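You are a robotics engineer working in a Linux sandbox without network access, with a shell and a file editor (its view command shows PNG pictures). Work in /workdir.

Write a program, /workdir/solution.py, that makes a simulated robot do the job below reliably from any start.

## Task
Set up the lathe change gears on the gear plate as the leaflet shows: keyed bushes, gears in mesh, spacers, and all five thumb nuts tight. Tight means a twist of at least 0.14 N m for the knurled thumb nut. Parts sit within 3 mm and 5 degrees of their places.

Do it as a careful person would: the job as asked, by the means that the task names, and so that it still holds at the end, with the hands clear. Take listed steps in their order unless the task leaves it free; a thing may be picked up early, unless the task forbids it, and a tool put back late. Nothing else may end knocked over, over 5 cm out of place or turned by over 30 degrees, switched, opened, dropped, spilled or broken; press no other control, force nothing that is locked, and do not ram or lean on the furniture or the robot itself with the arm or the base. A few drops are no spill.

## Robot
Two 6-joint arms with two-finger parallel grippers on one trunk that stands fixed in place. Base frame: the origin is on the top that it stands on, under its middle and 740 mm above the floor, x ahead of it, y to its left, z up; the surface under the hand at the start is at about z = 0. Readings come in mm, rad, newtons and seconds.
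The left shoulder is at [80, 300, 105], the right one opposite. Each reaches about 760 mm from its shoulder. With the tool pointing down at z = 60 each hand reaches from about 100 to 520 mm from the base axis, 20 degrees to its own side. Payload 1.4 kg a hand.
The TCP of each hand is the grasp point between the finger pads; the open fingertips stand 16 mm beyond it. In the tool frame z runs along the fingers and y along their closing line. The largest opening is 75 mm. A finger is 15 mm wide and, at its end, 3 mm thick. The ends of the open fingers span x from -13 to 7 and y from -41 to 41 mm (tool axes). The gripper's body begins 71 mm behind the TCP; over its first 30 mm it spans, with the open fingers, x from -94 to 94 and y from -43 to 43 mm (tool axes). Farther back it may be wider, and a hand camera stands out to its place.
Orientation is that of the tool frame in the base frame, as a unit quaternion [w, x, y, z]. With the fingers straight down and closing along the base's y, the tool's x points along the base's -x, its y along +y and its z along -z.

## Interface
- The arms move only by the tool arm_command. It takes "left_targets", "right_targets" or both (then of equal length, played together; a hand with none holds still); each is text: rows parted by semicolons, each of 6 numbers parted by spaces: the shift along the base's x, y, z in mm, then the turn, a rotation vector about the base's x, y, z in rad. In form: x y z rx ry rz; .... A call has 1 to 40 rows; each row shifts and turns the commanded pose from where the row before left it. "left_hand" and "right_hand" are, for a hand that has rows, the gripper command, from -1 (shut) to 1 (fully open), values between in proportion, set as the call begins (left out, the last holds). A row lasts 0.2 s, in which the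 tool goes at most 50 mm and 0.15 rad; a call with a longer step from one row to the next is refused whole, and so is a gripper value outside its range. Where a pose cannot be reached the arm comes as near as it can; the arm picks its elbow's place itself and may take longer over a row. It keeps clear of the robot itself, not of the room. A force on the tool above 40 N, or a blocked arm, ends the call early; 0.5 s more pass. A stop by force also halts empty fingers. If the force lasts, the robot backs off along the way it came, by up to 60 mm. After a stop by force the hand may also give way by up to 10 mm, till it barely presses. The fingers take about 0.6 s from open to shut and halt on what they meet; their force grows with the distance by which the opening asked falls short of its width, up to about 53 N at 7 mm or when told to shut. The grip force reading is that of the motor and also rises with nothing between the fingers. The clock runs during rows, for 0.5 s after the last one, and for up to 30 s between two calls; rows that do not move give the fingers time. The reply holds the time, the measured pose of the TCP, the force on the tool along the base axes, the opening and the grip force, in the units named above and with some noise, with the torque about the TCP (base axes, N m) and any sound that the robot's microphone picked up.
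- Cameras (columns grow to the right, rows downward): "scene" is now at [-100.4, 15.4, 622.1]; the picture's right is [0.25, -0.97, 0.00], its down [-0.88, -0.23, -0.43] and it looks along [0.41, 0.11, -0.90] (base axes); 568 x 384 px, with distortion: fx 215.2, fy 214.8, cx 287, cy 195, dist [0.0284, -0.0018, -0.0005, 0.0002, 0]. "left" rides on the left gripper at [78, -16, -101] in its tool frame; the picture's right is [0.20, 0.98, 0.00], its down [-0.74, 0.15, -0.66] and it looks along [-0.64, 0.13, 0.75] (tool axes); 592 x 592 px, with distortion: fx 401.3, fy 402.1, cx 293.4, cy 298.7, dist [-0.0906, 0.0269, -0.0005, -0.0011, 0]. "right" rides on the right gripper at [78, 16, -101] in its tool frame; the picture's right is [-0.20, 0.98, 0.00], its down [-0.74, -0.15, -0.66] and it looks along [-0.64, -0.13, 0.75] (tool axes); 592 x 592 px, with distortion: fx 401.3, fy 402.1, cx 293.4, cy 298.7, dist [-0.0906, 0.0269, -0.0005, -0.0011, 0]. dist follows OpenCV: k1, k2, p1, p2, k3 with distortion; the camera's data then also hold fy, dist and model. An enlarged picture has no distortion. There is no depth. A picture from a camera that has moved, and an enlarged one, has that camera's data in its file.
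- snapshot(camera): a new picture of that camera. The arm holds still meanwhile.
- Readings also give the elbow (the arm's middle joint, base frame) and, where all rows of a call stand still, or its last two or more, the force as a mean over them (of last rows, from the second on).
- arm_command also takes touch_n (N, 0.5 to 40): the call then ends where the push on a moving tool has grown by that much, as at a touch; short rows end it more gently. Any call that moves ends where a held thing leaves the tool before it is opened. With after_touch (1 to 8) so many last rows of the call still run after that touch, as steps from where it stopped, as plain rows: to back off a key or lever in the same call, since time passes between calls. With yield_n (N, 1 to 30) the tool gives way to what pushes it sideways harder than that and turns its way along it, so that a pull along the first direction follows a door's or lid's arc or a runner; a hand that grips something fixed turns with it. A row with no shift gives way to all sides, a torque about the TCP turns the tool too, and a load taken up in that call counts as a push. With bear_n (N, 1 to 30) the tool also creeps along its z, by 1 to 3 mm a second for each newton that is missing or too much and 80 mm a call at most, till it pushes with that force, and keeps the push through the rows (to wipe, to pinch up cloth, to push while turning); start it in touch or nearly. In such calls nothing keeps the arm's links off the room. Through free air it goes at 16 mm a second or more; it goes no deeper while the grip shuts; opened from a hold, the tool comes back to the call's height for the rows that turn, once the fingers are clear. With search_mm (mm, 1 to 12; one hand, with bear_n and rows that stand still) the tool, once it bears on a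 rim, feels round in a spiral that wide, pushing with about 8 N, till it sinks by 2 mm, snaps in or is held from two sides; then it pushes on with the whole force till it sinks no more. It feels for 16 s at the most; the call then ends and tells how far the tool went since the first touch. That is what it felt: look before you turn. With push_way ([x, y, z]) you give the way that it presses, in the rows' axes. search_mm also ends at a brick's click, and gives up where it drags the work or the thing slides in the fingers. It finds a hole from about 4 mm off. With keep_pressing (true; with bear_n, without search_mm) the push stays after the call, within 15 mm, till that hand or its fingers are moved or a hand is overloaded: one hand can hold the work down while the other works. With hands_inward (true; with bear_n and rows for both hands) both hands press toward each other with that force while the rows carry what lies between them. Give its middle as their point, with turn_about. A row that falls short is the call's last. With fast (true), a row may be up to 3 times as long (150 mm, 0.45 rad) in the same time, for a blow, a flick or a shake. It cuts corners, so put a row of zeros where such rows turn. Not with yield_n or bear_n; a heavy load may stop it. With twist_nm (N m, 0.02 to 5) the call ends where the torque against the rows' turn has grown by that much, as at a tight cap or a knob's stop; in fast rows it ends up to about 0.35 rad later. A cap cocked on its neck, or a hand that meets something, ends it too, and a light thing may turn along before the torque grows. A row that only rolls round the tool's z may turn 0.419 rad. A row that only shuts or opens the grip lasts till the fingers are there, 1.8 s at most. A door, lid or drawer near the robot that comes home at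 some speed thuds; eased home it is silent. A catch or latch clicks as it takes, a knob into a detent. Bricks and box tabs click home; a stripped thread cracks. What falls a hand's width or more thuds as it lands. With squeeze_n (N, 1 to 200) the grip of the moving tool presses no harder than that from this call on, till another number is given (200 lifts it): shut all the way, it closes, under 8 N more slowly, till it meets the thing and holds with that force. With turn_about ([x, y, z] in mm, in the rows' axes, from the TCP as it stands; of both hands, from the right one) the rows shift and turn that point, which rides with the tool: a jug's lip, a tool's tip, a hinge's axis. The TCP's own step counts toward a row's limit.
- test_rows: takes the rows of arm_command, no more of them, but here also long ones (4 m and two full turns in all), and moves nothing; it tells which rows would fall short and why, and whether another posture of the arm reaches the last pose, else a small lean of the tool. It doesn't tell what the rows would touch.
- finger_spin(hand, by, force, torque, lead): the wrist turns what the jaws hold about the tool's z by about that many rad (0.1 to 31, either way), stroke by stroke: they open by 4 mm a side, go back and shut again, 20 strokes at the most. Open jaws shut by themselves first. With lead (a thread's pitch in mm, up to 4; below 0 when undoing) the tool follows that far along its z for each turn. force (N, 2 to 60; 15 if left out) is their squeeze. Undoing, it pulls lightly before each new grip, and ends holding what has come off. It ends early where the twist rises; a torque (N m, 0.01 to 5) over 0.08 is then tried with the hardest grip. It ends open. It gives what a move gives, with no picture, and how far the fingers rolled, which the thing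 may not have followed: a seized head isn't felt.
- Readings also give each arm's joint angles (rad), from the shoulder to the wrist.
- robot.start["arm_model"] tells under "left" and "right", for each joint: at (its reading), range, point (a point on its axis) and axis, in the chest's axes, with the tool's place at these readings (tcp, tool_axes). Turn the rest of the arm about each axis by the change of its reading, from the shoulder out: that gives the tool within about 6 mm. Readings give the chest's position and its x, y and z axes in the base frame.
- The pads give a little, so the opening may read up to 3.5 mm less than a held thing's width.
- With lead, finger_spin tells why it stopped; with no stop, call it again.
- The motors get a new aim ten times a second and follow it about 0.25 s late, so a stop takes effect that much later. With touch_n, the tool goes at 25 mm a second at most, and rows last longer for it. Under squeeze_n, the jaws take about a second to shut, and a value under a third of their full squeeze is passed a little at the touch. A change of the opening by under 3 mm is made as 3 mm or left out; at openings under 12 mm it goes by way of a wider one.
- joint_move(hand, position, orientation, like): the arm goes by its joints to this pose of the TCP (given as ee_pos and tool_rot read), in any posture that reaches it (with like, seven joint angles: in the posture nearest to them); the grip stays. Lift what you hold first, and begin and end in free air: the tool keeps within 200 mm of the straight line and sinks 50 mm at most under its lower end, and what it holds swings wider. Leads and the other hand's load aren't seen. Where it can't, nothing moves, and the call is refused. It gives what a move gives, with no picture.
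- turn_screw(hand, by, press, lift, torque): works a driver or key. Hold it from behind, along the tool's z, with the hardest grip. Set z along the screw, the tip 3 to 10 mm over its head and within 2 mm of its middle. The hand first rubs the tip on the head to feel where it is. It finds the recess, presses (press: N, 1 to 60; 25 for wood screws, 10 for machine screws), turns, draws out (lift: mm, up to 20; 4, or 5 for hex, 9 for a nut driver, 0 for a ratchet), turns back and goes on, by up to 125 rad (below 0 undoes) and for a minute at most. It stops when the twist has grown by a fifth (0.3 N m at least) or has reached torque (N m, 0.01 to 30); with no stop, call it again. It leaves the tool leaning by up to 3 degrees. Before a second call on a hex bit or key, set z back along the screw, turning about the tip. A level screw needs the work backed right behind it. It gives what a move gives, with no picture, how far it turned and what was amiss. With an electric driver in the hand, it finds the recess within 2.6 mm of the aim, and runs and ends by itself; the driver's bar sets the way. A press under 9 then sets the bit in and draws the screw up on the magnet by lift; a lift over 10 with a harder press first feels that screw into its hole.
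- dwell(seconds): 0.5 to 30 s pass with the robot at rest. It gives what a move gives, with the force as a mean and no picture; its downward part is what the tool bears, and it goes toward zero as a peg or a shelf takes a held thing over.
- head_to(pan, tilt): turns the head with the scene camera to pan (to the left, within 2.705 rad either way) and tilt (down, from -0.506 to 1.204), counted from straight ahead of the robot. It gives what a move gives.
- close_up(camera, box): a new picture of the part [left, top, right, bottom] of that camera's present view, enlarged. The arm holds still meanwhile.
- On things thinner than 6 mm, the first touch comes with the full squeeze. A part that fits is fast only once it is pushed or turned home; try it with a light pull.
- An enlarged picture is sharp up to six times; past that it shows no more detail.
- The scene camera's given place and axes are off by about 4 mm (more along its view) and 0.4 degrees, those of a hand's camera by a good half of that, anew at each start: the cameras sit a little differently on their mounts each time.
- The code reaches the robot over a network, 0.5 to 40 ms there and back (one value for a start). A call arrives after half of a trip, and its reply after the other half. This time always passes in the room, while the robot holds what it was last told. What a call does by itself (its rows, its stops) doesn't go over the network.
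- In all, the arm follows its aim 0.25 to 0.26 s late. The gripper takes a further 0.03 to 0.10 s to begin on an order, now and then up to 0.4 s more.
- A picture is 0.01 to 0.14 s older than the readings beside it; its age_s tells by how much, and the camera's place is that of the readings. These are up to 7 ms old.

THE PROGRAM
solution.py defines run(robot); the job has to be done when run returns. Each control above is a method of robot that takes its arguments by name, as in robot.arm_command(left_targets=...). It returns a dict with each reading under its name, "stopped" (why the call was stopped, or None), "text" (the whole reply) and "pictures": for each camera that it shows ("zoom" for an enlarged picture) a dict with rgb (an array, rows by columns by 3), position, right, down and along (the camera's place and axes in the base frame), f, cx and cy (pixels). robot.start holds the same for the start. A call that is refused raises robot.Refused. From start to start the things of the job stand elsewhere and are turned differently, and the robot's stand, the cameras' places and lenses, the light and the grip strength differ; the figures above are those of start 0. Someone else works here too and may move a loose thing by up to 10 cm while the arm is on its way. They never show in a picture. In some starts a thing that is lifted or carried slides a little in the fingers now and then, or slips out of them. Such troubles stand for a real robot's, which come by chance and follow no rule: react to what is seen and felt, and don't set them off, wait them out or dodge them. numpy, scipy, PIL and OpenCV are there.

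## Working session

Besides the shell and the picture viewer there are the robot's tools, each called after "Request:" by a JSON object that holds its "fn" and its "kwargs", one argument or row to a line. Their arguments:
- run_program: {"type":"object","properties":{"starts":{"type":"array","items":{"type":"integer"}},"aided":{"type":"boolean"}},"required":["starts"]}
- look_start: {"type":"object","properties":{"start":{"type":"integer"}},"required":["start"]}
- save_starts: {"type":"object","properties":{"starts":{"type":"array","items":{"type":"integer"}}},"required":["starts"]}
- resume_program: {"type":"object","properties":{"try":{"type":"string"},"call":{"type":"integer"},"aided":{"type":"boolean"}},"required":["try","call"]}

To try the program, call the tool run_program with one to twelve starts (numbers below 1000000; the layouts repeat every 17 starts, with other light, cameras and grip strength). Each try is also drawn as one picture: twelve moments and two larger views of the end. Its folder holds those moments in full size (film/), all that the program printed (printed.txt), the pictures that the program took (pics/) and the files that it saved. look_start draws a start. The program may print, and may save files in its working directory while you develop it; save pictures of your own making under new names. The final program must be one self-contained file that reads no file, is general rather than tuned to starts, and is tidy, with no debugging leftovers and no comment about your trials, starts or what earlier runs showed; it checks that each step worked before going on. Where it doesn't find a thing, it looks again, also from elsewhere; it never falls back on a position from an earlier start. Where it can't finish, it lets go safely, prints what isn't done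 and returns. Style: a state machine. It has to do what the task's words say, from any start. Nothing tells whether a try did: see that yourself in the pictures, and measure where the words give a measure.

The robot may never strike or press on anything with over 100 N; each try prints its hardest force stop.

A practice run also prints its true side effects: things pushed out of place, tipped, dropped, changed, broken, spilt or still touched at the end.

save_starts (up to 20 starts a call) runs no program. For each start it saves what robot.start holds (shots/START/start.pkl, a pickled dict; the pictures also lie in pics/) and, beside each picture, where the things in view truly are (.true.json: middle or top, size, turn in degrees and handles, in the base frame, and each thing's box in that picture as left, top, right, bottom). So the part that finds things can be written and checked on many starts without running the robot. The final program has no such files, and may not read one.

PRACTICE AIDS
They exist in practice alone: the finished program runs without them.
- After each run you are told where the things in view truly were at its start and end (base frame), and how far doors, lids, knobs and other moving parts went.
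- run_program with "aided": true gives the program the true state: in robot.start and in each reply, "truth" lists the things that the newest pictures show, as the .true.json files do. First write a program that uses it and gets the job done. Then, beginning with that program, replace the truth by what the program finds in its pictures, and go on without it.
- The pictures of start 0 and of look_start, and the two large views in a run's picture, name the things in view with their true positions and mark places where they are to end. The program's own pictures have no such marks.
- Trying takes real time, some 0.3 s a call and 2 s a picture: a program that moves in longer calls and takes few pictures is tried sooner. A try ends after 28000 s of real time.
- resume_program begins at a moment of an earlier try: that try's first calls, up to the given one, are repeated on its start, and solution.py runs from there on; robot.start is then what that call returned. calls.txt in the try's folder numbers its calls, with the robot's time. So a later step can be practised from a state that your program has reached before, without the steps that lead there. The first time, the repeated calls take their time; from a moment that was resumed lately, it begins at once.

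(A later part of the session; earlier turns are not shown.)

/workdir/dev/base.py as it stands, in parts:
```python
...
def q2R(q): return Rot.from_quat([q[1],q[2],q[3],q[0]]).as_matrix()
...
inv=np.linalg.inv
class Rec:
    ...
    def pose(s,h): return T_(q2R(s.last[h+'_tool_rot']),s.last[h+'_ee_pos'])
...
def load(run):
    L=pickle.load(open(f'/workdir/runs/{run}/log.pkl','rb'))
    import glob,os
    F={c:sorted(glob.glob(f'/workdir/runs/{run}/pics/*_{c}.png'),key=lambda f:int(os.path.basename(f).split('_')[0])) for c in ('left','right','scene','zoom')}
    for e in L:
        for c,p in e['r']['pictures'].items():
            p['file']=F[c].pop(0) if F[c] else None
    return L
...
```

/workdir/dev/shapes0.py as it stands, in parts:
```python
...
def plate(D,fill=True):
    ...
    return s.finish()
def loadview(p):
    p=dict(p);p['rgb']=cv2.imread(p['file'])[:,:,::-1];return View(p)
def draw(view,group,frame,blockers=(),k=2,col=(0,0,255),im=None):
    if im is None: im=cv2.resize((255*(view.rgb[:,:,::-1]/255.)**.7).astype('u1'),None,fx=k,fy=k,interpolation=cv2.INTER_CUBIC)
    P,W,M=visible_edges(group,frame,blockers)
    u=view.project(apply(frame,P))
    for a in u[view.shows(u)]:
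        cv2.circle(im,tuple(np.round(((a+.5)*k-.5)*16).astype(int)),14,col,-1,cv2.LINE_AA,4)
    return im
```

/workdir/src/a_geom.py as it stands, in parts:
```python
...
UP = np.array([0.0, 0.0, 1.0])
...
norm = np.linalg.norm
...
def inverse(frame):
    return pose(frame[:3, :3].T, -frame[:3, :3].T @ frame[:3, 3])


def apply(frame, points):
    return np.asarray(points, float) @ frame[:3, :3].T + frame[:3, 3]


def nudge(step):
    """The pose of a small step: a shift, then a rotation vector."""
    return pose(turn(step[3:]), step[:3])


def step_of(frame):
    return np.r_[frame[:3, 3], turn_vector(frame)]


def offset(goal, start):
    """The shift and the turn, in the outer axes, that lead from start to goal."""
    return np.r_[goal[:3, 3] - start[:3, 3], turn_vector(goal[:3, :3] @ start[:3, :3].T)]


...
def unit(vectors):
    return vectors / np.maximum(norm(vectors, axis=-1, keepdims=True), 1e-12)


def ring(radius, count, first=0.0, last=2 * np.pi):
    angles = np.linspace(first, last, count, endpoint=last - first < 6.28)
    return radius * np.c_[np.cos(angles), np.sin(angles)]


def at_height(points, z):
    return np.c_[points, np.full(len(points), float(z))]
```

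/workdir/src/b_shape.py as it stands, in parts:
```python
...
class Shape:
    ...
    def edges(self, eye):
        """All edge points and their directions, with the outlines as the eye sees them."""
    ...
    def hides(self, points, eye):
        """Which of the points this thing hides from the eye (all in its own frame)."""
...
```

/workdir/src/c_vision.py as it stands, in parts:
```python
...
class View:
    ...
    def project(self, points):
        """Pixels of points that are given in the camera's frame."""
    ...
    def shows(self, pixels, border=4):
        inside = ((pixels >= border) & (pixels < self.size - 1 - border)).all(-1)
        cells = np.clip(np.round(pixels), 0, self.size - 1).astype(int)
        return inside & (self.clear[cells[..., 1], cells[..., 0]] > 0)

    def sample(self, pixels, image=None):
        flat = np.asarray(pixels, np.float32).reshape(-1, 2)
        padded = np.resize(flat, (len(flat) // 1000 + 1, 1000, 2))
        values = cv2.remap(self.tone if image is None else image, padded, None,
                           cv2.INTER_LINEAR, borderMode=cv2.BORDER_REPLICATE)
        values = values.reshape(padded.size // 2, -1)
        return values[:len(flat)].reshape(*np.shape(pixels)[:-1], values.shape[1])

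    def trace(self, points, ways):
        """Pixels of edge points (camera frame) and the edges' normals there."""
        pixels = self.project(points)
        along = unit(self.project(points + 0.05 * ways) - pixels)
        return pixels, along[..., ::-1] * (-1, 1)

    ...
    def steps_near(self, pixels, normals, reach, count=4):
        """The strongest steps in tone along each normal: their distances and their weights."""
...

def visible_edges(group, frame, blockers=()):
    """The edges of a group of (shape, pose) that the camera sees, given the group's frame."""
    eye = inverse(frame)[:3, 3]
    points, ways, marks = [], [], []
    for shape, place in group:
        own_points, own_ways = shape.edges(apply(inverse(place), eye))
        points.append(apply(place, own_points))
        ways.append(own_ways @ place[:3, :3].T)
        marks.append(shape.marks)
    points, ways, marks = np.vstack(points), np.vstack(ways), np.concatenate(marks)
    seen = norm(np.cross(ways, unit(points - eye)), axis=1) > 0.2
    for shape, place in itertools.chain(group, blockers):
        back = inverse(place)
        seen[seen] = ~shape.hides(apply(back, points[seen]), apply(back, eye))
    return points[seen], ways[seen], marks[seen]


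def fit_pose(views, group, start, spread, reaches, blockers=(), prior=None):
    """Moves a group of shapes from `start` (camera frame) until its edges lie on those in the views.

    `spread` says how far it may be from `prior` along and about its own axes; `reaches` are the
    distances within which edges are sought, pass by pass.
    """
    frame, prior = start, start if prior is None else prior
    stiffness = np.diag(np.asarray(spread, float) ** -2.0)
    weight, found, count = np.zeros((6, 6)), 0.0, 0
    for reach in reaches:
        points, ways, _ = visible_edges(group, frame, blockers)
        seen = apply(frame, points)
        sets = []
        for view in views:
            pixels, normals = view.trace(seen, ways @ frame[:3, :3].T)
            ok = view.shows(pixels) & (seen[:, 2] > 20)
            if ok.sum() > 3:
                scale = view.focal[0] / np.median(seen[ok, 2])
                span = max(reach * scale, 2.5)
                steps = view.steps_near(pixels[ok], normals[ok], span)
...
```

View /workdir/tmp/m.png

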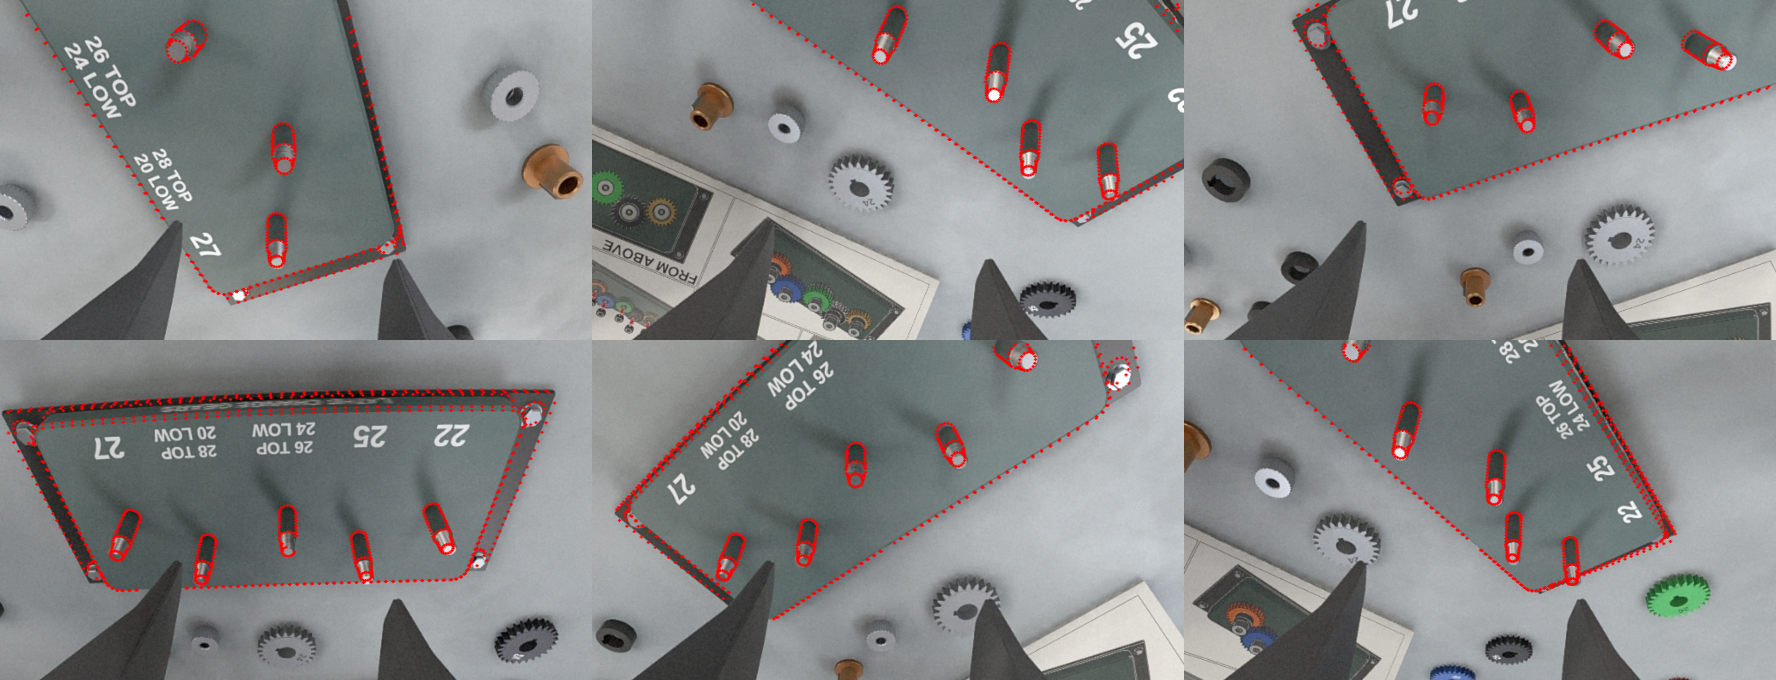

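```bash
cd /workdir/dev; cat > bundle.py <<'EOF'
from shapes0 import *
def bundle(build,D,free,shots,reaches,verbose=True,blockers=()):
    """shots: list of [views, frame]"""
    D=dict(D)
    for reach in reaches:
        S=build(D);Sd=[build({**D,k:D[k]+.01},False) for k in free]
        m=len(free);H=np.eye(m)*1.;b=np.zeros(m);keep=[];rs=[]
        for sh in shots:
            views,F=sh[:2];eye=inverse(F)[:3,3]
            P,W=S.edges(eye);vis=~S.hides(P,eye)&(norm(np.cross(W,unit(P-eye)),axis=1)>.2)
            dP=np.stack([(s.edges(eye)[0]-P)/.01 for s in Sd],-1)
            A=np.zeros((6+m,6+m));g=np.zeros(6+m)
            for v in views:
                C=apply(F,P);u,n=v.trace(C,W@F[:3,:3].T);ok=vis&v.shows(u)&(C[:,2]>20)
                if ok.sum()<4: continue
                u,n,C=u[ok],n[ok],C[ok];scale=v.focal[0]/np.median(C[:,2]);span=max(2.5,reach*scale)
                pl,st=v.steps_near(u,n,span)
                odds=st*np.exp(-.5*(pl/(.45*span))**2);tot=odds.sum(1)+1e-9;miss=(odds*pl).sum(1)/tot
                w=tot/(tot+.25)/(.36+(.08*scale)**2)
                sl=np.stack([((v.project(C+.01*a)-u)*n).sum(1)/.01 for a in F[:3,:3].T],1)
                J=np.c_[sl,np.cross(P[ok],sl),np.einsum('ni,nik->nk',sl,dP[ok])]
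                A+=J.T@(J*w[:,None]);g+=J.T@(w*miss);rs+=list(abs(miss[tot>.1])/scale)
            Ai=np.linalg.inv(A[:6,:6]+np.diag([.1]*3+[1e3]*3));B=A[:6,6:]
            H+=A[6:,6:]-B.T@Ai@B;b+=g[6:]-B.T@Ai@g[:6];keep.append((Ai,B,g[:6]))
        d=np.linalg.solve(H,b)
        for k,x in zip(free,d):D[k]+=1.2*x
        for sh,(Ai,B,g) in zip(shots,keep): sh[1]=sh[1]@nudge(1.2*Ai@(g-B@d))
    sd=np.sqrt(np.diag(np.linalg.inv(H)))
    if verbose: print('med res %.3f'%np.median(rs),' '.join('%s=%.2f(%.2f)'%(k,D[k],s) for k,s in zip(free,sd)))
    return D
EOF
cat > a5.py <<'EOF'
from base import load,pickle,time
from bundle import *
L=load('005_start0');out,masks=pickle.load(open('/workdir/tmp/fit5.pkl','rb'))
shots=[]
for i,(F,s) in out.items():
    if L[i]['args']['camera']!='left':continue
    v=loadview(L[i]['r']['pictures']['left']);v.clear=masks['left']
    z=loadview(L[i+1]['r']['pictures']['zoom'])
    shots.append([[v,z],F,i])
free=[k for k in D if k not in('bx','h1')]
D=bundle(plate,D,free,shots,[3]*5+[2]*5)
D=bundle(plate,D,free,shots,[1.2]*6)
D=bundle(plate,D,free,shots,[.6]*6)
pickle.dump((D,[(s[1],s[2]) for s in shots]),open('/workdir/tmp/ba5.pkl','wb'))
G=[(plate(D),np.eye(4))]
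cv2.imwrite('/workdir/tmp/m.png',np.hstack([draw(shots[k][0][1],G,shots[k][1],k=1.5) for k in (0,13)]))
EOF
python3 a5.py
```

```text
med res 0.182 by=59.60(0.01) bz=2.83(0.04) sx=128.03(0.01) sy=58.38(0.01) sz=18.91(0.04) sr=10.37(0.04) ch=0.08(0.01) x0=-90.65(0.02) y0=1.50(0.01) x1=-47.92(0.01) y1=21.47(0.01) x2=-3.28(0.01) y2=0.60(0.01) x3=47.50(0.01) y3=18.98(0.01) x4=89.88(0.02) y4=-1.19(0.01) r0=4.64(0.00) h0=46.65(0.04) r1=3.46(0.01) r2=3.17(0.00) h2=58.73(0.04) wx=137.83(0.02) wy=49.48(0.02) wr=4.89(0.01) wz=10.88(0.05)
med res 0.151 by=59.76(0.01) bz=0.08(0.02) sx=127.59(0.01) sy=57.93(0.01) sz=17.24(0.02) sr=10.52(0.04) ch=0.05(0.01) x0=-90.39(0.02) y0=1.45(0.01) x1=-47.86(0.01) y1=21.33(0.01) x2=-3.43(0.01) y2=0.60(0.01) x3=47.24(0.01) y3=19.01(0.01) x4=89.65(0.02) y4=-0.99(0.01) r0=4.73(0.00) h0=44.75(0.03) r1=4.14(0.01) r2=3.03(0.00) h2=56.91(0.03) wx=137.21(0.02) wy=49.25(0.02) wr=4.78(0.01) wz=9.19(0.04)
med res 0.122 by=59.80(0.01) bz=0.06(0.02) sx=127.68(0.01) sy=57.91(0.01) sz=17.20(0.02) sr=10.66(0.04) ch=0.05(0.01) x0=-90.46(0.02) y0=1.42(0.01) x1=-47.91(0.01) y1=21.31(0.01) x2=-3.49(0.01) y2=0.59(0.01) x3=47.24(0.01) y3=19.04(0.01) x4=89.75(0.02) y4=-0.91(0.01) r0=4.78(0.00) h0=44.72(0.03) r1=4.33(0.01) r2=2.98(0.00) h2=56.81(0.03) wx=137.37(0.02) wy=49.37(0.02) wr=4.83(0.01) wz=9.08(0.04)
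```

View /workdir/tmp/m.png

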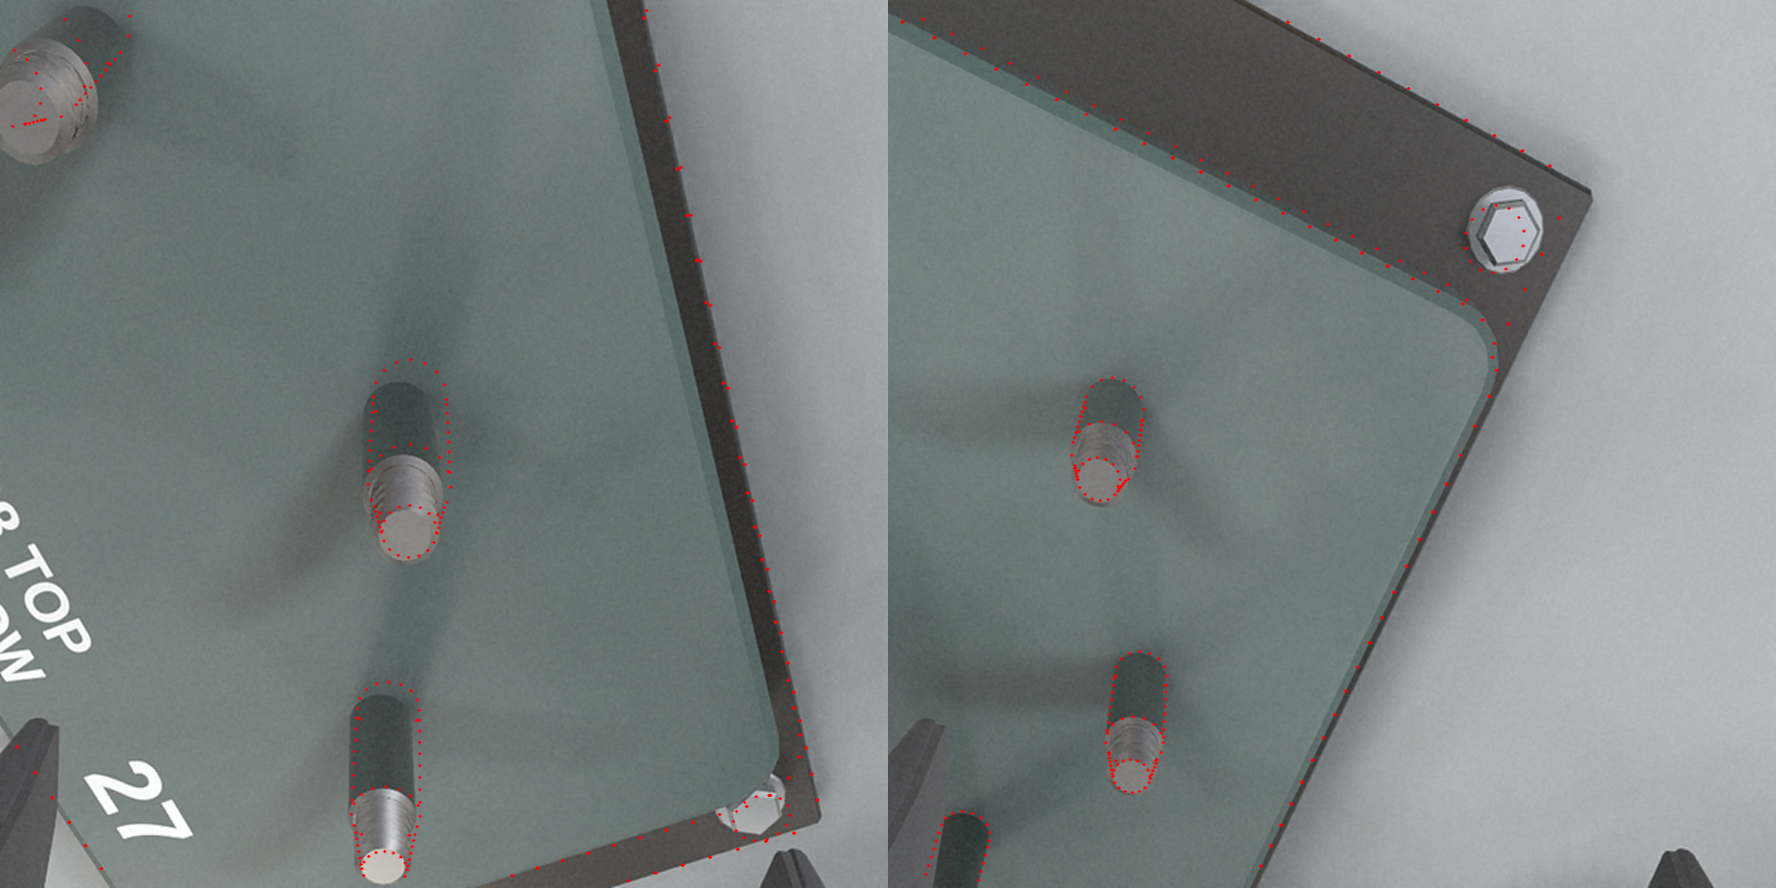

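```bash
cd /workdir; cat > src/b_shape.py <<'EOF'
from a_geom import *
# ---------------------------------------------------------------- shapes


class Shape:
    """The edges of a thing, with a map of its heights that tells what it hides.

    An edge point has a place, a direction and a vector across each of the two faces that meet there.
    """

    def __init__(self, half_size, cell):
        self.samples, self.marks, self.cones = [], [], []
        self.half_size, self.cell = np.array(half_size, float), cell
        columns, rows = np.ceil(2 * self.half_size / cell).astype(int) + 1
        self.heights = np.full((rows, columns), -1.0, np.float32)
        self.top = 0.0

    def add(self, points, ways, one_side, other_side, mark=False):
        """Adds edge points. Marked ones tell which way round the thing is."""
        self.samples.append(np.stack(np.broadcast_arrays(points, ways, one_side, other_side), 1))
        self.marks.append(np.full(len(points), mark))

    def sweep(self, points, normals, profile, mark=False):
        """Adds the inner corners of a profile of (outward, z) that runs along an outline."""
        layers = [at_height(points + out * normals, z) for out, z in profile]
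        ways = at_height(normals[:, ::-1] * (-1, 1), 0)
        for before, here, after in zip(layers, layers[1:], layers[2:]):
            self.add(here, ways, before - here, after - here, mark)

    def straight(self, start, end, profile, count, mark=False):
        """Sweeps a profile along a line whose outward side is its right."""
        way = np.subtract(end, start, dtype=float)
        shares = (np.arange(count)[:, None] + 1.0) / (count + 1)
        self.sweep(start + shares * way, np.tile(unit(way[::-1] * (1, -1)), (count, 1)), profile, mark)

    def round(self, profile, count, centre=(0, 0), first=0.0, last=2 * np.pi):
        """Sweeps a profile of (radius, z) round a centre."""
        self.sweep(np.tile(centre, (count, 1)), ring(1.0, count, first, last), profile)

    def post(self, before, corner, after, low, high, count, mark=False):
        """Adds the upright edge at a corner of an outline."""
        points = np.c_[np.tile(corner, (count, 1)), np.linspace(low, high, count + 2)[1:-1]]
        self.add(points, UP, np.r_[np.subtract(before, corner), 0],
                 np.r_[np.subtract(after, corner), 0], mark)

    def cone(self, low, high, count, centre=(0, 0)):
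        """Adds the outline of a round face from (radius, z) low to (radius, z) high."""
        for radius, z in np.linspace(low, high, count + 2)[1:-1]:
            self.cones.append((*centre, z, radius, (high[0] - low[0]) / (high[1] - low[1])))

    def fill(self, outline, z):
        cells = np.round((np.asarray(outline) + self.half_size) / self.cell * 16)
        cv2.fillPoly(self.heights, [cells.astype(np.int32)], float(z), shift=4)
        self.top = max(self.top, z)

    def finish(self):
        self.heights = cv2.erode(self.heights, np.ones((3, 3)))
        self.samples = np.concatenate(self.samples)
        self.cones = np.reshape(self.cones, (-1, 5))
        self.marks = np.concatenate(self.marks + [np.zeros(2 * len(self.cones), bool)])
        return self

    def edges(self, eye):
        """All edge points, their directions and how far the next edge seems to be from each."""
        points, ways, one_side, other_side = self.samples.transpose(1, 0, 2)
        across = unit(np.cross(points - eye, ways))
        one, other = (one_side * across).sum(1), (other_side * across).sum(1)
        found = [(points, ways, np.where(one * other > 0, np.inf, np.minimum(abs(one), abs(other))))]
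        centres, radii, slopes = self.cones[:, :3], self.cones[:, 3], self.cones[:, 4]
        away = eye - centres
        spread = (radii + slopes * away[:, 2]) / np.maximum(norm(away[:, :2], axis=1), 1e-6)
        for side in (-1, 1):
            angles = np.arctan2(away[:, 1], away[:, 0]) + side * np.arccos(np.clip(spread, -1, 1))
            rays = np.c_[np.cos(angles), np.sin(angles), 0 * angles]
            found.append((centres + rays * radii[:, None], unit(rays * slopes[:, None] + UP),
                          np.where(abs(spread) < 0.5, np.inf, 0)))
        return [np.concatenate(column) for column in zip(*found)]

    def hides(self, points, eye):
        """Which of the points this thing hides from the eye (all in its own frame)."""
        rays = unit(eye - points)
        rays[abs(rays) < 1e-9] = 1e-9
        low = (np.r_[-self.half_size, 0] - points) / rays
        high = (np.r_[self.half_size, self.top] - points) / rays
        enter = np.maximum(np.minimum(low, high).max(1), 0.3)
        leave = np.maximum(low, high).min(1)
        hidden = leave > enter
        shares = np.linspace(0, 1, 28) ** 1.6
        along = enter[hidden, None] + shares * (leave - enter)[hidden, None]
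        probes = points[hidden, None] + along[..., None] * rays[hidden, None]
        cells = np.round((probes[..., :2] + self.half_size) / self.cell).astype(int)
        hidden[hidden] = (self.heights[cells[..., 1], cells[..., 0]] > probes[..., 2] + 0.1).any(1)
        return hidden
EOF
python3 - <<'EOF'
s=open('/workdir/src/c_vision.py').read()
a=s.index('def visible_edges');b=s.index('def fit_pose')
s=s[:a]+'''def visible_edges(group, frame, blockers=(), room=0.5):
    """The edges of a group of (shape, pose) that the camera sees with some room round them."""
    eye = inverse(frame)[:3, 3]
    found = []
    for shape, place in group:
        points, ways, rooms = shape.edges(apply(inverse(place), eye))
        found.append((apply(place, points), ways @ place[:3, :3].T, rooms, shape.marks))
    points, ways, rooms, marks = (np.concatenate(column) for column in zip(*found))
    seen = (rooms > room) & (norm(np.cross(ways, unit(points - eye)), axis=1) > 0.2)
    for shape, place in itertools.chain(group, blockers):
        back = inverse(place)
        seen[seen] = ~shape.hides(apply(back, points[seen]), apply(back, eye))
    return points[seen], ways[seen], marks[seen]


'''+s[b:]
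s=s.replace("visible_edges(group, frame, blockers)\n        seen","visible_edges(group, frame, blockers, 1.2 * reach)\n        seen")
open('/workdir/src/c_vision.py','w').write(s)
s=open('/workdir/dev/shapes0.py').read()
a=s.index('D=dict');b=s.index('def loadview')
s=s[:a]+'''D=dict(bx=150,by=60,bz=4,sx=128,sy=58,sz=20,sr=10,ch=1.5,cw=1.5,s0=4,
 x0=-90.5,y0=1.4,x1=-47.9,y1=21.3,x2=-3.4,y2=.6,x3=47.3,y3=19,x4=89.8,y4=-1,r0=4.75,h0=47.5,r1=4,r2=3.1,h2=59.5,wx=139,wy=50,wr=6.2,wz=5)
def plate(D,fill=True):
    g=type('o',(),D)
    s=Shape((152,64),.25 if fill else 50)
    c=np.array([(-1,-1),(1,-1),(1,1),(-1,1),(-1,-1)])
    base=c*(g.bx,g.by);cen=c*(g.sx-g.sr,g.sy-g.sr)
    pr=[(0,g.s0),(g.sr,g.s0),(g.sr,g.sz-g.ch),(g.sr-g.cw,g.sz),(0,g.sz)]
    for k in range(4):
        s.straight(base[k],base[k+1],[(-9,0),(0,0),(0,g.bz),(-(2,9)[k%2],g.bz)],(50,22)[k%2])
        s.straight(cen[k],cen[k+1],pr,(44,20)[k%2])
        s.round(pr,6,cen[k],(k+2)*np.pi/2,(k+3)*np.pi/2)
    s.fill(base,g.bz)
    for r,z in pr[2:4]: s.fill(np.vstack([ring(r,8,(k+2)*np.pi/2,(k+3)*np.pi/2)+cen[k] for k in range(4)]),z)
    for k in range(4):
        s.round([(20,g.wz),(g.wr,g.wz),(0,g.wz)],14,c[k]*(g.wx,g.wy)); s.fill(ring(4.6,12)+c[k]*(g.wx,g.wy),10)
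    for i in range(5):
        cen=(D[f'x{i}'],D[f'y{i}'])
        s.round([(0,g.sz),(g.r0,g.sz),(g.r0,g.h0),(g.r2,g.h2),(0,g.h2)],16,cen)
        s.cone((g.r0,g.sz),(g.r0,g.h0),8,cen);s.cone((g.r1,g.h0+2),(g.r2,g.h2),6,cen)
        s.fill(ring(g.r0,24)+cen,g.h0);s.fill(ring(g.r2+.2,24)+cen,g.h2)
    return s.finish()
'''+s[b:]
open('/workdir/dev/shapes0.py','w').write(s)
s=open('/workdir/dev/bundle.py').read()
s=s.replace("P,W=S.edges(eye);vis=~","P,W,room=S.edges(eye);vis=(room>1.2*reach)&~")
open('/workdir/dev/bundle.py','w').write(s)
EOF
cd dev; python3 a4.py 2>/dev/null | cut -c1-300; sed -i "s/not in('bx','h1')/not in('bx',)/; s/D=bundle(plate,D,free,shots,\[3\]/D=bundle(plate,D,[k for k in free if k not in('ch','cw')],shots,[3]/" a5.py; python3 a5.py
```

```text
4 left 0.53 0.77 335 0.2 | 7 left 0.50 0.78 343 0.1 | 10 left 0.41 0.77 366 0.2 | 13 left 0.55 0.70 674 0.3 | 16 left 0.41 0.77 477 0.3 | 19 left 0.52 0.74 478 0.2 | 22 left 0.52 0.72 495 0.3 | 25 left 0.51 0.66 328 0.2 | 28 left 0.45 0.78 402 0.2 | 31 left 0.47 0.77 295 0.2 | 34 left 0.51 0.74 261 
med res 0.130 by=59.10(0.02) bz=4.21(0.08) sx=127.84(0.02) sy=58.21(0.01) sz=21.83(0.07) sr=10.10(0.05) s0=8.61(0.06) x0=-90.92(0.02) y0=1.11(0.01) x1=-48.32(0.02) y1=21.03(0.01) x2=-3.84(0.02) y2=0.27(0.01) x3=47.00(0.02) y3=18.78(0.01) x4=89.64(0.02) y4=-1.21(0.01) r0=4.74(0.00) h0=48.69(0.07) r1=3.49(0.01) r2=3.15(0.00) h2=60.68(0.07) wx=138.30(0.03) wy=50.27(0.02) wr=5.25(0.01) wz=11.28(0.07)
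med res 0.095 by=59.77(0.01) bz=4.74(0.05) sx=128.50(0.02) sy=58.36(0.01) sz=21.80(0.04) sr=10.67(0.04) ch=2.11(0.02) cw=2.06(0.01) s0=7.00(0.05) x0=-90.83(0.02) y0=0.91(0.01) x1=-48.10(0.02) y1=20.83(0.01) x2=-3.52(0.01) y2=0.03(0.01) x3=47.38(0.02) y3=18.58(0.01) x4=90.14(0.02) y4=-1.34(0.01) r0=4.82(0.00) h0=48.50(0.05) r1=4.15(0.01) r2=3.04(0.00) h2=60.61(0.05) wx=138.86(0.03) wy=50.52(0.02) wr=5.54(0.01) wz=10.52(0.05)
med res 0.082 by=59.98(0.01) bz=4.56(0.04) sx=128.71(0.02) sy=58.47(0.01) sz=21.55(0.04) sr=10.74(0.04) ch=2.21(0.02) cw=2.07(0.01) s0=6.53(0.05) x0=-90.96(0.02) y0=0.93(0.01) x1=-48.14(0.01) y1=20.90(0.01) x2=-3.50(0.01) y2=0.06(0.01) x3=47.47(0.02) y3=18.61(0.01) x4=90.26(0.02) y4=-1.35(0.01) r0=4.86(0.00) h0=48.26(0.05) r1=4.36(0.01) r2=3.00(0.00) h2=60.31(0.05) wx=139.07(0.03) wy=50.45(0.02) wr=5.70(0.01) wz=9.92(0.05)
```

View /workdir/tmp/m.png

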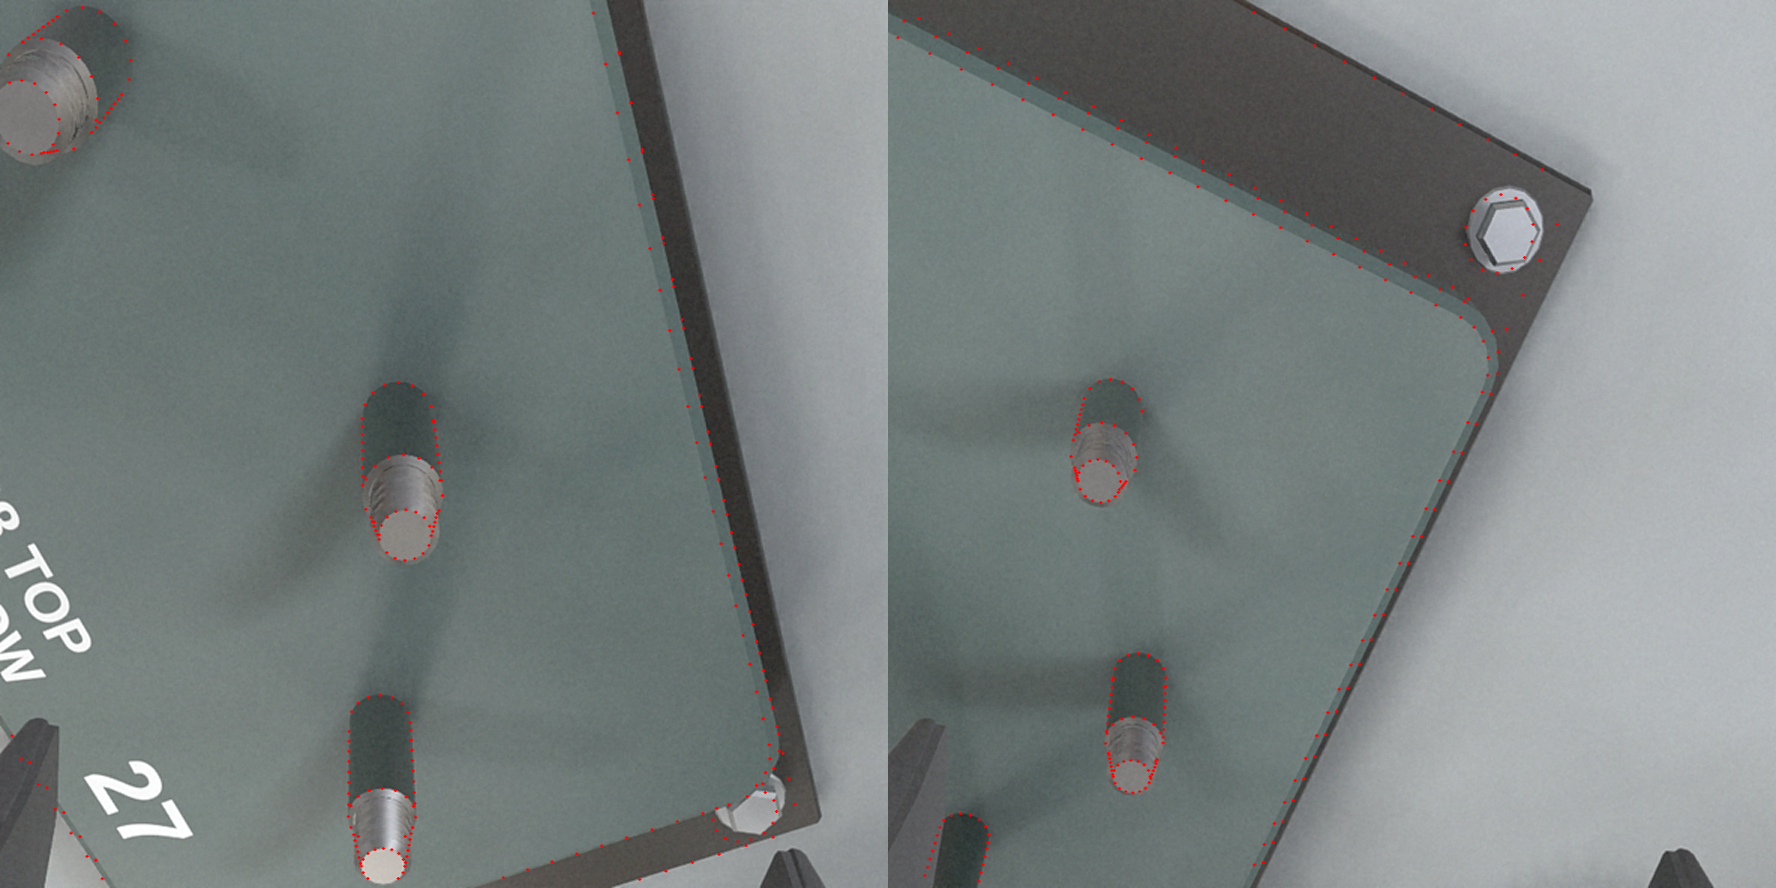

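```bash
cd /workdir/dev; python3 - <<'EOF'
s=open('/workdir/dev/shapes0.py').read()
s=s.replace("        s.straight(base[k]","        if D.get('base',1): s.straight(base[k]").replace("        s.round([(20,g.wz)","        if D.get('base',1): s.round([(20,g.wz)")
s=s.replace("    for k in range(4):\n        if D.get('base',1): s.straight","    if not D.get('base',1): pr=[pr[1]]+pr[1:]\n    for k in range(4):\n        if D.get('base',1): s.straight")
open('/workdir/dev/shapes0.py','w').write(s)
EOF
cat > a6.py <<'EOF'
from base import load,pickle,time
from bundle import *
L=load('005_start0');out,masks=pickle.load(open('/workdir/tmp/fit5.pkl','rb'))
D,fr=pickle.load(open('/workdir/tmp/ba5.pkl','rb'))
shots=[]
for F,i in fr:
    v=loadview(L[i]['r']['pictures']['left']);v.clear=masks['left']
    z=loadview(L[i+1]['r']['pictures']['zoom'])
    shots.append([[v,z],F,i])
D['base']=0
free=[k for k in D if k not in('bx','by','bz','s0','sz','wx','wy','wr','wz','base','sx')]
D=bundle(plate,D,free,shots,[1.5]*6+[1]*6+[.6]*4)
pickle.dump((D,[(s[1],s[2]) for s in shots]),open('/workdir/tmp/ba6.pkl','wb'))
S=np.array([(D[f'x{i}'],D[f'y{i}']) for i in range(5)]);d=np.diff(S,axis=0);print(norm(d,axis=1),np.degrees(np.arctan2(d[:,1],d[:,0])))
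ims=[]
for z in (5,D['sz']):
    y,x=np.mgrid[70:-70:-.2,-160:160:.2];X=np.stack([x,y,x*0+z],-1)
    A=[]
    for (v,_),F,i in shots[::2]:
        u=v.project(apply(F,X));a=v.sample(u,v.rgb).astype('f2');a[~v.shows(u)]=np.nan;A.append(a)
    ims.append(np.nan_to_num(np.nanmean(A,0,dtype='f4')))
cv2.imwrite('/workdir/tmp/m.png',255*(np.vstack(ims)[:,:,::-1]/255)**.7)
EOF
python3 a6.py
```

```text
med res 0.070 sy=58.47(0.01) sr=10.77(0.04) ch=2.26(0.02) cw=2.05(0.01) x0=-90.93(0.01) y0=0.94(0.01) x1=-48.12(0.01) y1=20.90(0.01) x2=-3.49(0.02) y2=0.05(0.01) x3=47.45(0.02) y3=18.60(0.01) x4=90.24(0.02) y4=-1.34(0.01) r0=4.87(0.00) h0=48.29(0.02) r1=4.36(0.01) r2=3.00(0.00) h2=60.37(0.02)
[47.2382324  49.25689066 54.21570276 47.20291568] [ 24.99763635 -25.04313362  20.00405188 -24.98840112][ WARN:0@22.119] global loadsave.cpp:1063 imwrite_ Unsupported depth image for selected encoder is fallbacked to CV_8U.
```

View /workdir/tmp/m.png

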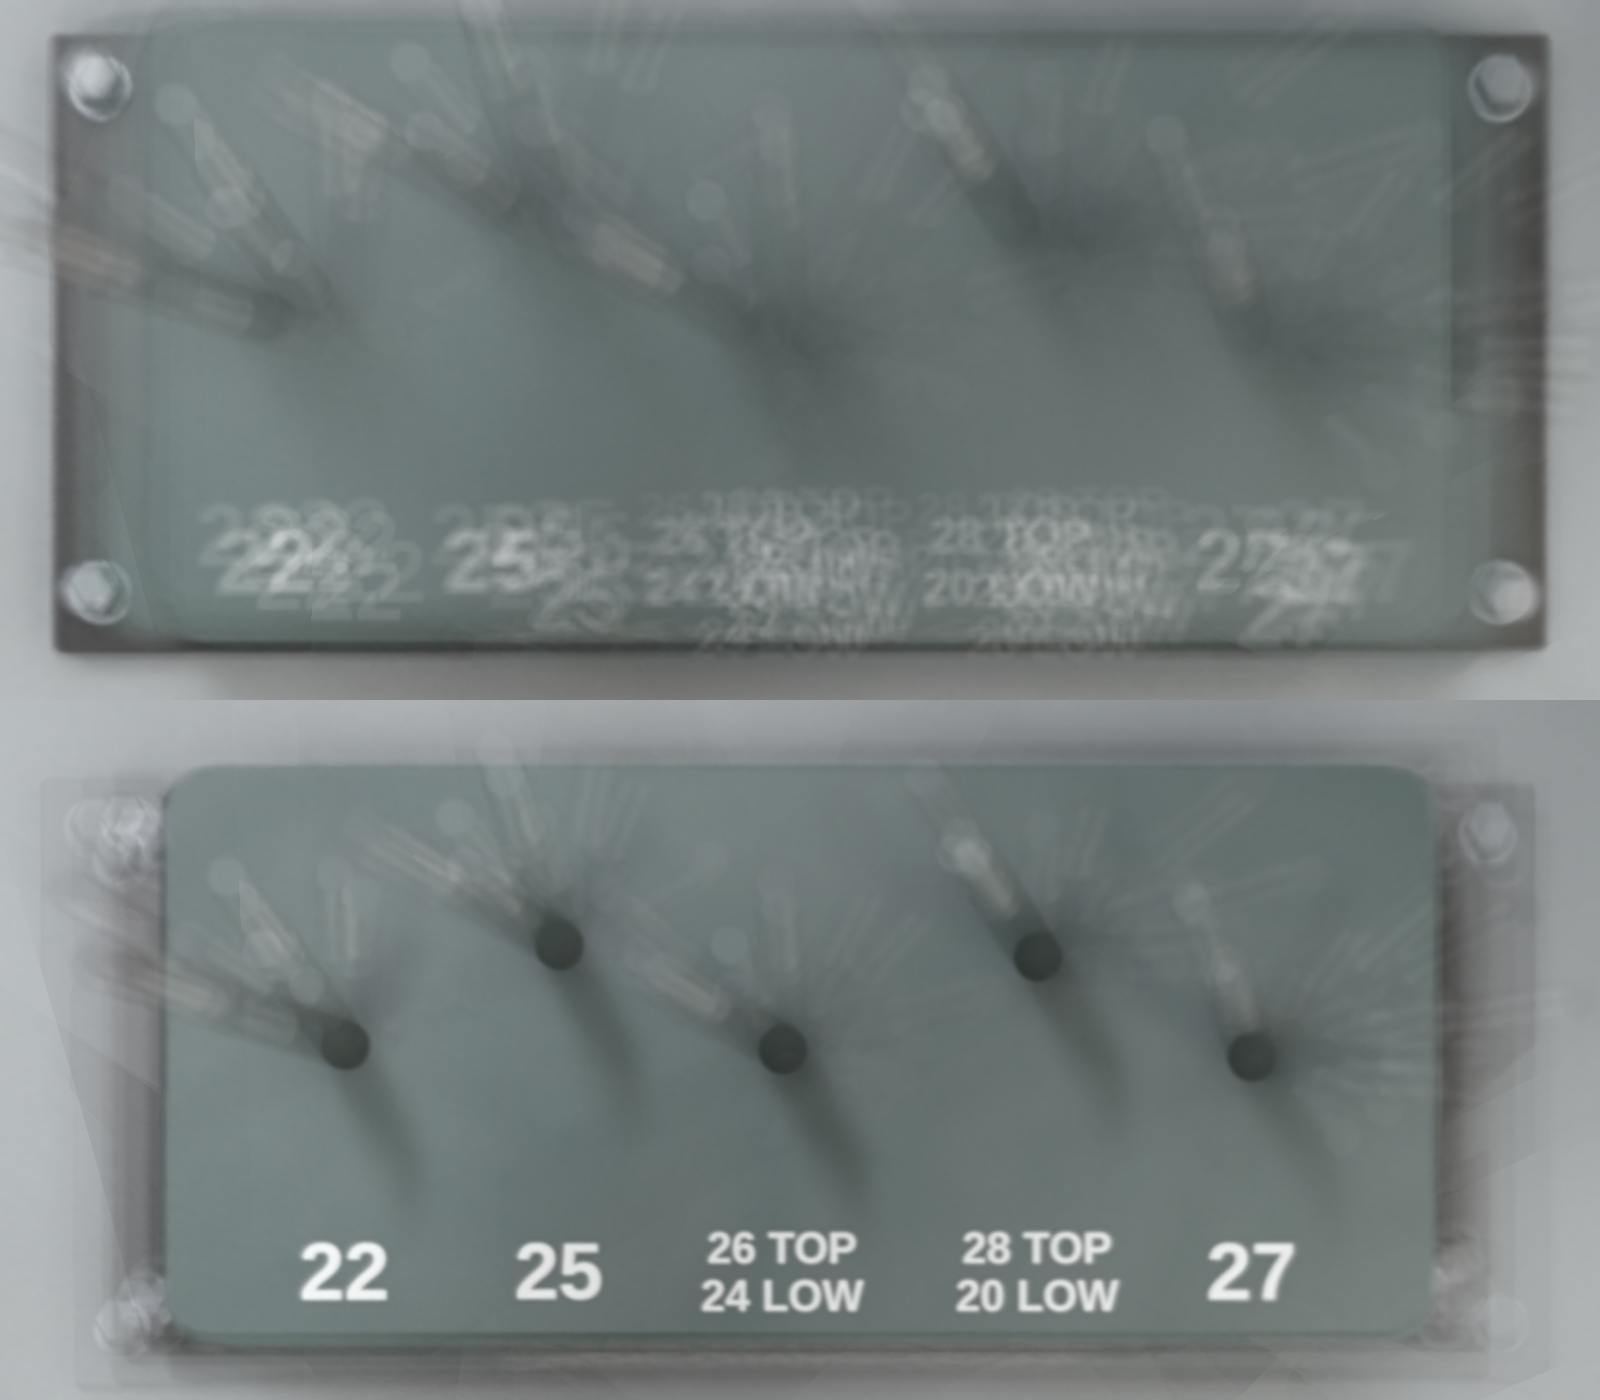

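```bash
cd /workdir/dev; python3 - <<'EOF'
s=open('/workdir/dev/shapes0.py').read()
s=s.replace("base=c*(g.bx,g.by);","base=c*(g.bx,g.by)+(0,D.get('oy',0));").replace("14,c[k]*(g.wx,g.wy))","14,c[k]*(g.wx,g.wy)+(0,D.get('oy',0)))")
open('/workdir/dev/shapes0.py','w').write(s)
EOF
cat > a7.py <<'EOF'
from base import load,pickle,time
from bundle import *
L=load('005_start0');out,masks=pickle.load(open('/workdir/tmp/fit5.pkl','rb'))
D,fr=pickle.load(open('/workdir/tmp/ba6.pkl','rb'))
shots=[]
for F,i in fr:
    v=loadview(L[i]['r']['pictures']['left']);v.clear=masks['left']
    z=loadview(L[i+1]['r']['pictures']['zoom'])
    shots.append([[v,z],F,i])
D.update(base=1,oy=1.8,by=61.5,bx=149.3,wr=6.2,wz=6,wx=139.5,wy=51,s0=5)
free=[k for k in D if k not in('base','sx')]
D=bundle(plate,D,free,shots,[1.5]*6+[1]*6+[.6]*8)
pickle.dump((D,[(s[1],s[2]) for s in shots]),open('/workdir/tmp/ba7.pkl','wb'))
S=np.array([(D[f'x{i}'],D[f'y{i}']) for i in range(5)]);d=np.diff(S,axis=0);print(norm(d,axis=1),np.degrees(np.arctan2(d[:,1],d[:,0])))
EOF
python3 a7.py
cat > a8.py <<'EOF'
from base import load,pickle,q2R
from shapes0 import *
from scipy.optimize import least_squares
np.set_printoptions(precision=2,suppress=True,linewidth=200)
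L=load('005_start0');D,fr=pickle.load(open('/workdir/tmp/ba7.pkl','rb'));P0=pickle.load(open('/workdir/tmp/P0.pkl','rb'))
for F,i in fr[:45:2]:
    e=L[i];l=e['last'];h='left';v=loadview(e['r']['pictures'][h])
    E=pose(q2R(l[h+'_tool_rot']),l[h+'_ee_pos']);M=inverse(E)@v.pose
    Et=P0@inverse(F)@inverse(M);C=L[i-1]['cmd']
    print(i,np.delete(l[h+'_joint angles'],2),'dp',Et[:3,3]-E[:3,3],'dr(tool)',step_of(inverse(E)@Et)[3:]/DEG,'| cmd',offset(E,C)/[1,1,1,DEG,DEG,DEG])
print(M)
EOF
python3 a8.py
```

```text
med res 0.075 bx=150.24(0.02) by=61.99(0.01) bz=3.81(0.05) sy=58.44(0.01) sz=21.23(0.05) sr=10.74(0.04) ch=2.19(0.02) cw=2.06(0.01) s0=6.22(0.05) x0=-90.96(0.01) y0=0.95(0.01) x1=-48.15(0.01) y1=20.91(0.01) x2=-3.52(0.01) y2=0.09(0.01) x3=47.44(0.01) y3=18.66(0.01) x4=90.24(0.01) y4=-1.29(0.01) r0=4.86(0.00) h0=47.95(0.05) r1=4.37(0.01) r2=2.99(0.00) h2=60.01(0.05) wx=139.75(0.02) wy=50.37(0.02) wr=6.39(0.01) wz=5.51(0.06) oy=1.94(0.01)
[47.23501185 49.24807679 54.24048412 47.22176194] [ 24.99719839 -25.0138303   20.02059218 -24.98898538]
4 [ 0.81  0.2   1.67  1.27  1.57 -1.3 ] dp [ 4.33 -1.32  2.59] dr(tool) [-1.79  0.57  0.62] | cmd [-1.03  1.14  2.24 -0.5  -0.28  0.83]
10 [0.68 0.41 1.19 1.52 1.58 0.14] dp [1.29 0.51 1.61] dr(tool) [-1.2  -1.6   0.63] | cmd [-0.57  4.08 -2.11 -0.33 -1.1   1.94]
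16 [ 0.53  0.18  1.54  1.4   1.58 -0.27] dp [1.09 0.3  2.42] dr(tool) [-1.59 -1.35  1.  ] | cmd [-2.2   1.52 -3.25 -0.35 -1.1   1.14]
22 [0.55 0.19 1.6  1.35 1.59 1.08] dp [-1.47 -2.08  2.05] dr(tool) [ 0.61 -1.73  0.87] | cmd [-4.89  1.68 -2.96  1.03 -0.32  1.14]
28 [ 0.58 -0.01  1.87  1.28  1.56 -1.17] dp [4.26 0.65 3.33] dr(tool) [-2.07  0.22  0.65] | cmd [ 2.17  0.86 -3.09 -0.64  0.07  1.53]
34 [ 0.14 -0.01  1.84  1.32  1.63  1.13] dp [-0.54 -1.57  3.57] dr(tool) [ 1.08 -1.14  0.94] | cmd [ -5.52  18.31 -11.22   3.27   0.28  -2.54]
40 [0.19 0.05 1.86 1.2  1.62 0.53] dp [-0.88  0.3   2.91] dr(tool) [ 0.23 -1.78  1.  ] | cmd [ -7.6   20.03 -11.77   2.42  -2.34  -2.2 ]
46 [0.58 0.17 1.56 1.42 1.64 1.1 ] dp [-0.8  -1.76  1.74] dr(tool) [ 0.52 -1.6   0.6 ] | cmd [ -4.2   22.67 -12.42   3.32  -1.69  -1.61]
52 [ 0.62  0.08  1.62  1.39  1.53 -1.25] dp [ 3.67 -1.44  3.68] dr(tool) [-1.93  0.36  1.01] | cmd [ -2.52  19.2  -11.79  -3.48  -0.9   -1.09]
58 [0.73 0.07 1.72 1.29 1.6  0.09] dp [0.4  0.21 1.62] dr(tool) [-1.15 -1.49  0.68] | cmd [ -5.81  24.   -12.1   -0.97  -3.42  -1.36]
64 [0.61 0.27 1.52 1.3  1.64 0.92] dp [-0.35 -0.35  1.65] dr(tool) [ 0.21 -1.76  0.56] | cmd [-11.45  15.41 -11.82   1.95  -4.11 -12.68]
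70 [ 0.78  0.3   1.4   1.46  1.48 -1.47] dp [ 4.04 -3.65  2.25] dr(tool) [-1.68  0.68  1.13] | cmd [-11.94   8.27 -19.51  -3.45   3.94 -13.32]
76 [ 0.4  -0.15  2.    1.26  1.5  -1.09] dp [3.48 1.7  2.96] dr(tool) [-2.14 -0.13  1.05] | cmd [ -8.69   9.91 -12.04  -4.29  -0.42 -13.28]
82 [0.63 0.23 1.58 1.27 1.62 0.91] dp [-0.95 -0.77  1.82] dr(tool) [ 0.29 -1.66  0.71] | cmd [-11.02  10.53 -10.71   0.62  -4.59 -13.67]
88 [ 0.56  0.14  1.71  1.26  1.5  -1.09] dp [3.69 0.25 3.17] dr(tool) [-2.15  0.11  1.07] | cmd [-12.04  10.62 -12.88  -4.5    0.22 -13.31]
94 [ 0.59 -0.12  2.03  1.17  1.53 -0.49] dp [2.18 2.33 2.05] dr(tool) [-1.91 -0.86  0.71] | cmd [ -8.26  11.14 -10.3   -3.89  -2.13 -12.49]
100 [ 0.89  0.15  1.62  1.27  1.59 -0.53] dp [ 1.77 -0.25  1.5 ] dr(tool) [-1.86 -0.66  0.79] | cmd [-26.19   6.66 -14.89  -3.45  -4.73  -6.4 ]
106 [ 0.49 -0.23  1.94  1.32  1.7   0.02] dp [-0.99  0.43  2.76] dr(tool) [-0.89 -1.73  0.9 ] | cmd [-25.56   3.56 -11.96   3.7   -9.21  -2.86]
112 [ 0.77 -0.2   1.91  1.22  1.51 -1.07] dp [ 2.91 -0.35  2.83] dr(tool) [-1.91  0.09  0.86] | cmd [-35.3   20.83 -15.44 -10.96  -6.02   2.06]
118 [0.85 0.24 1.5  1.48 1.78 1.1 ] dp [-1.12 -3.61  0.76] dr(tool) [ 0.44 -1.63  0.34] | cmd [-32.83  26.65 -15.28  11.24  -6.49   1.42]
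124 [0.57 0.14 1.59 1.4  1.78 0.67] dp [-0.61 -1.32  2.02] dr(tool) [-0.04 -1.63  0.3 ] | cmd [-35.35  22.19 -16.15   9.53  -7.4    2.11]
130 [ 0.36 -0.21  1.98  1.43  1.78  0.96] dp [-0.92 -2.59  2.57] dr(tool) [ 0.74 -1.58  0.59] | cmd [-36.54  20.02 -18.96  12.58  -0.77   0.68]
136 [ 0.72 -0.14  1.95  1.11  1.55 -0.96] dp [ 2.3  -0.23  3.68] dr(tool) [-1.95  0.01  1.14] | cmd [-36.87  22.34 -17.34  -9.2   -8.66   1.4 ]
[[  0.2   -0.74  -0.65  77.74]
 [  0.98   0.15   0.13 -16.23]
 [ -0.    -0.66   0.75 -99.42]
 [  0.     0.     0.     1.  ]]
```

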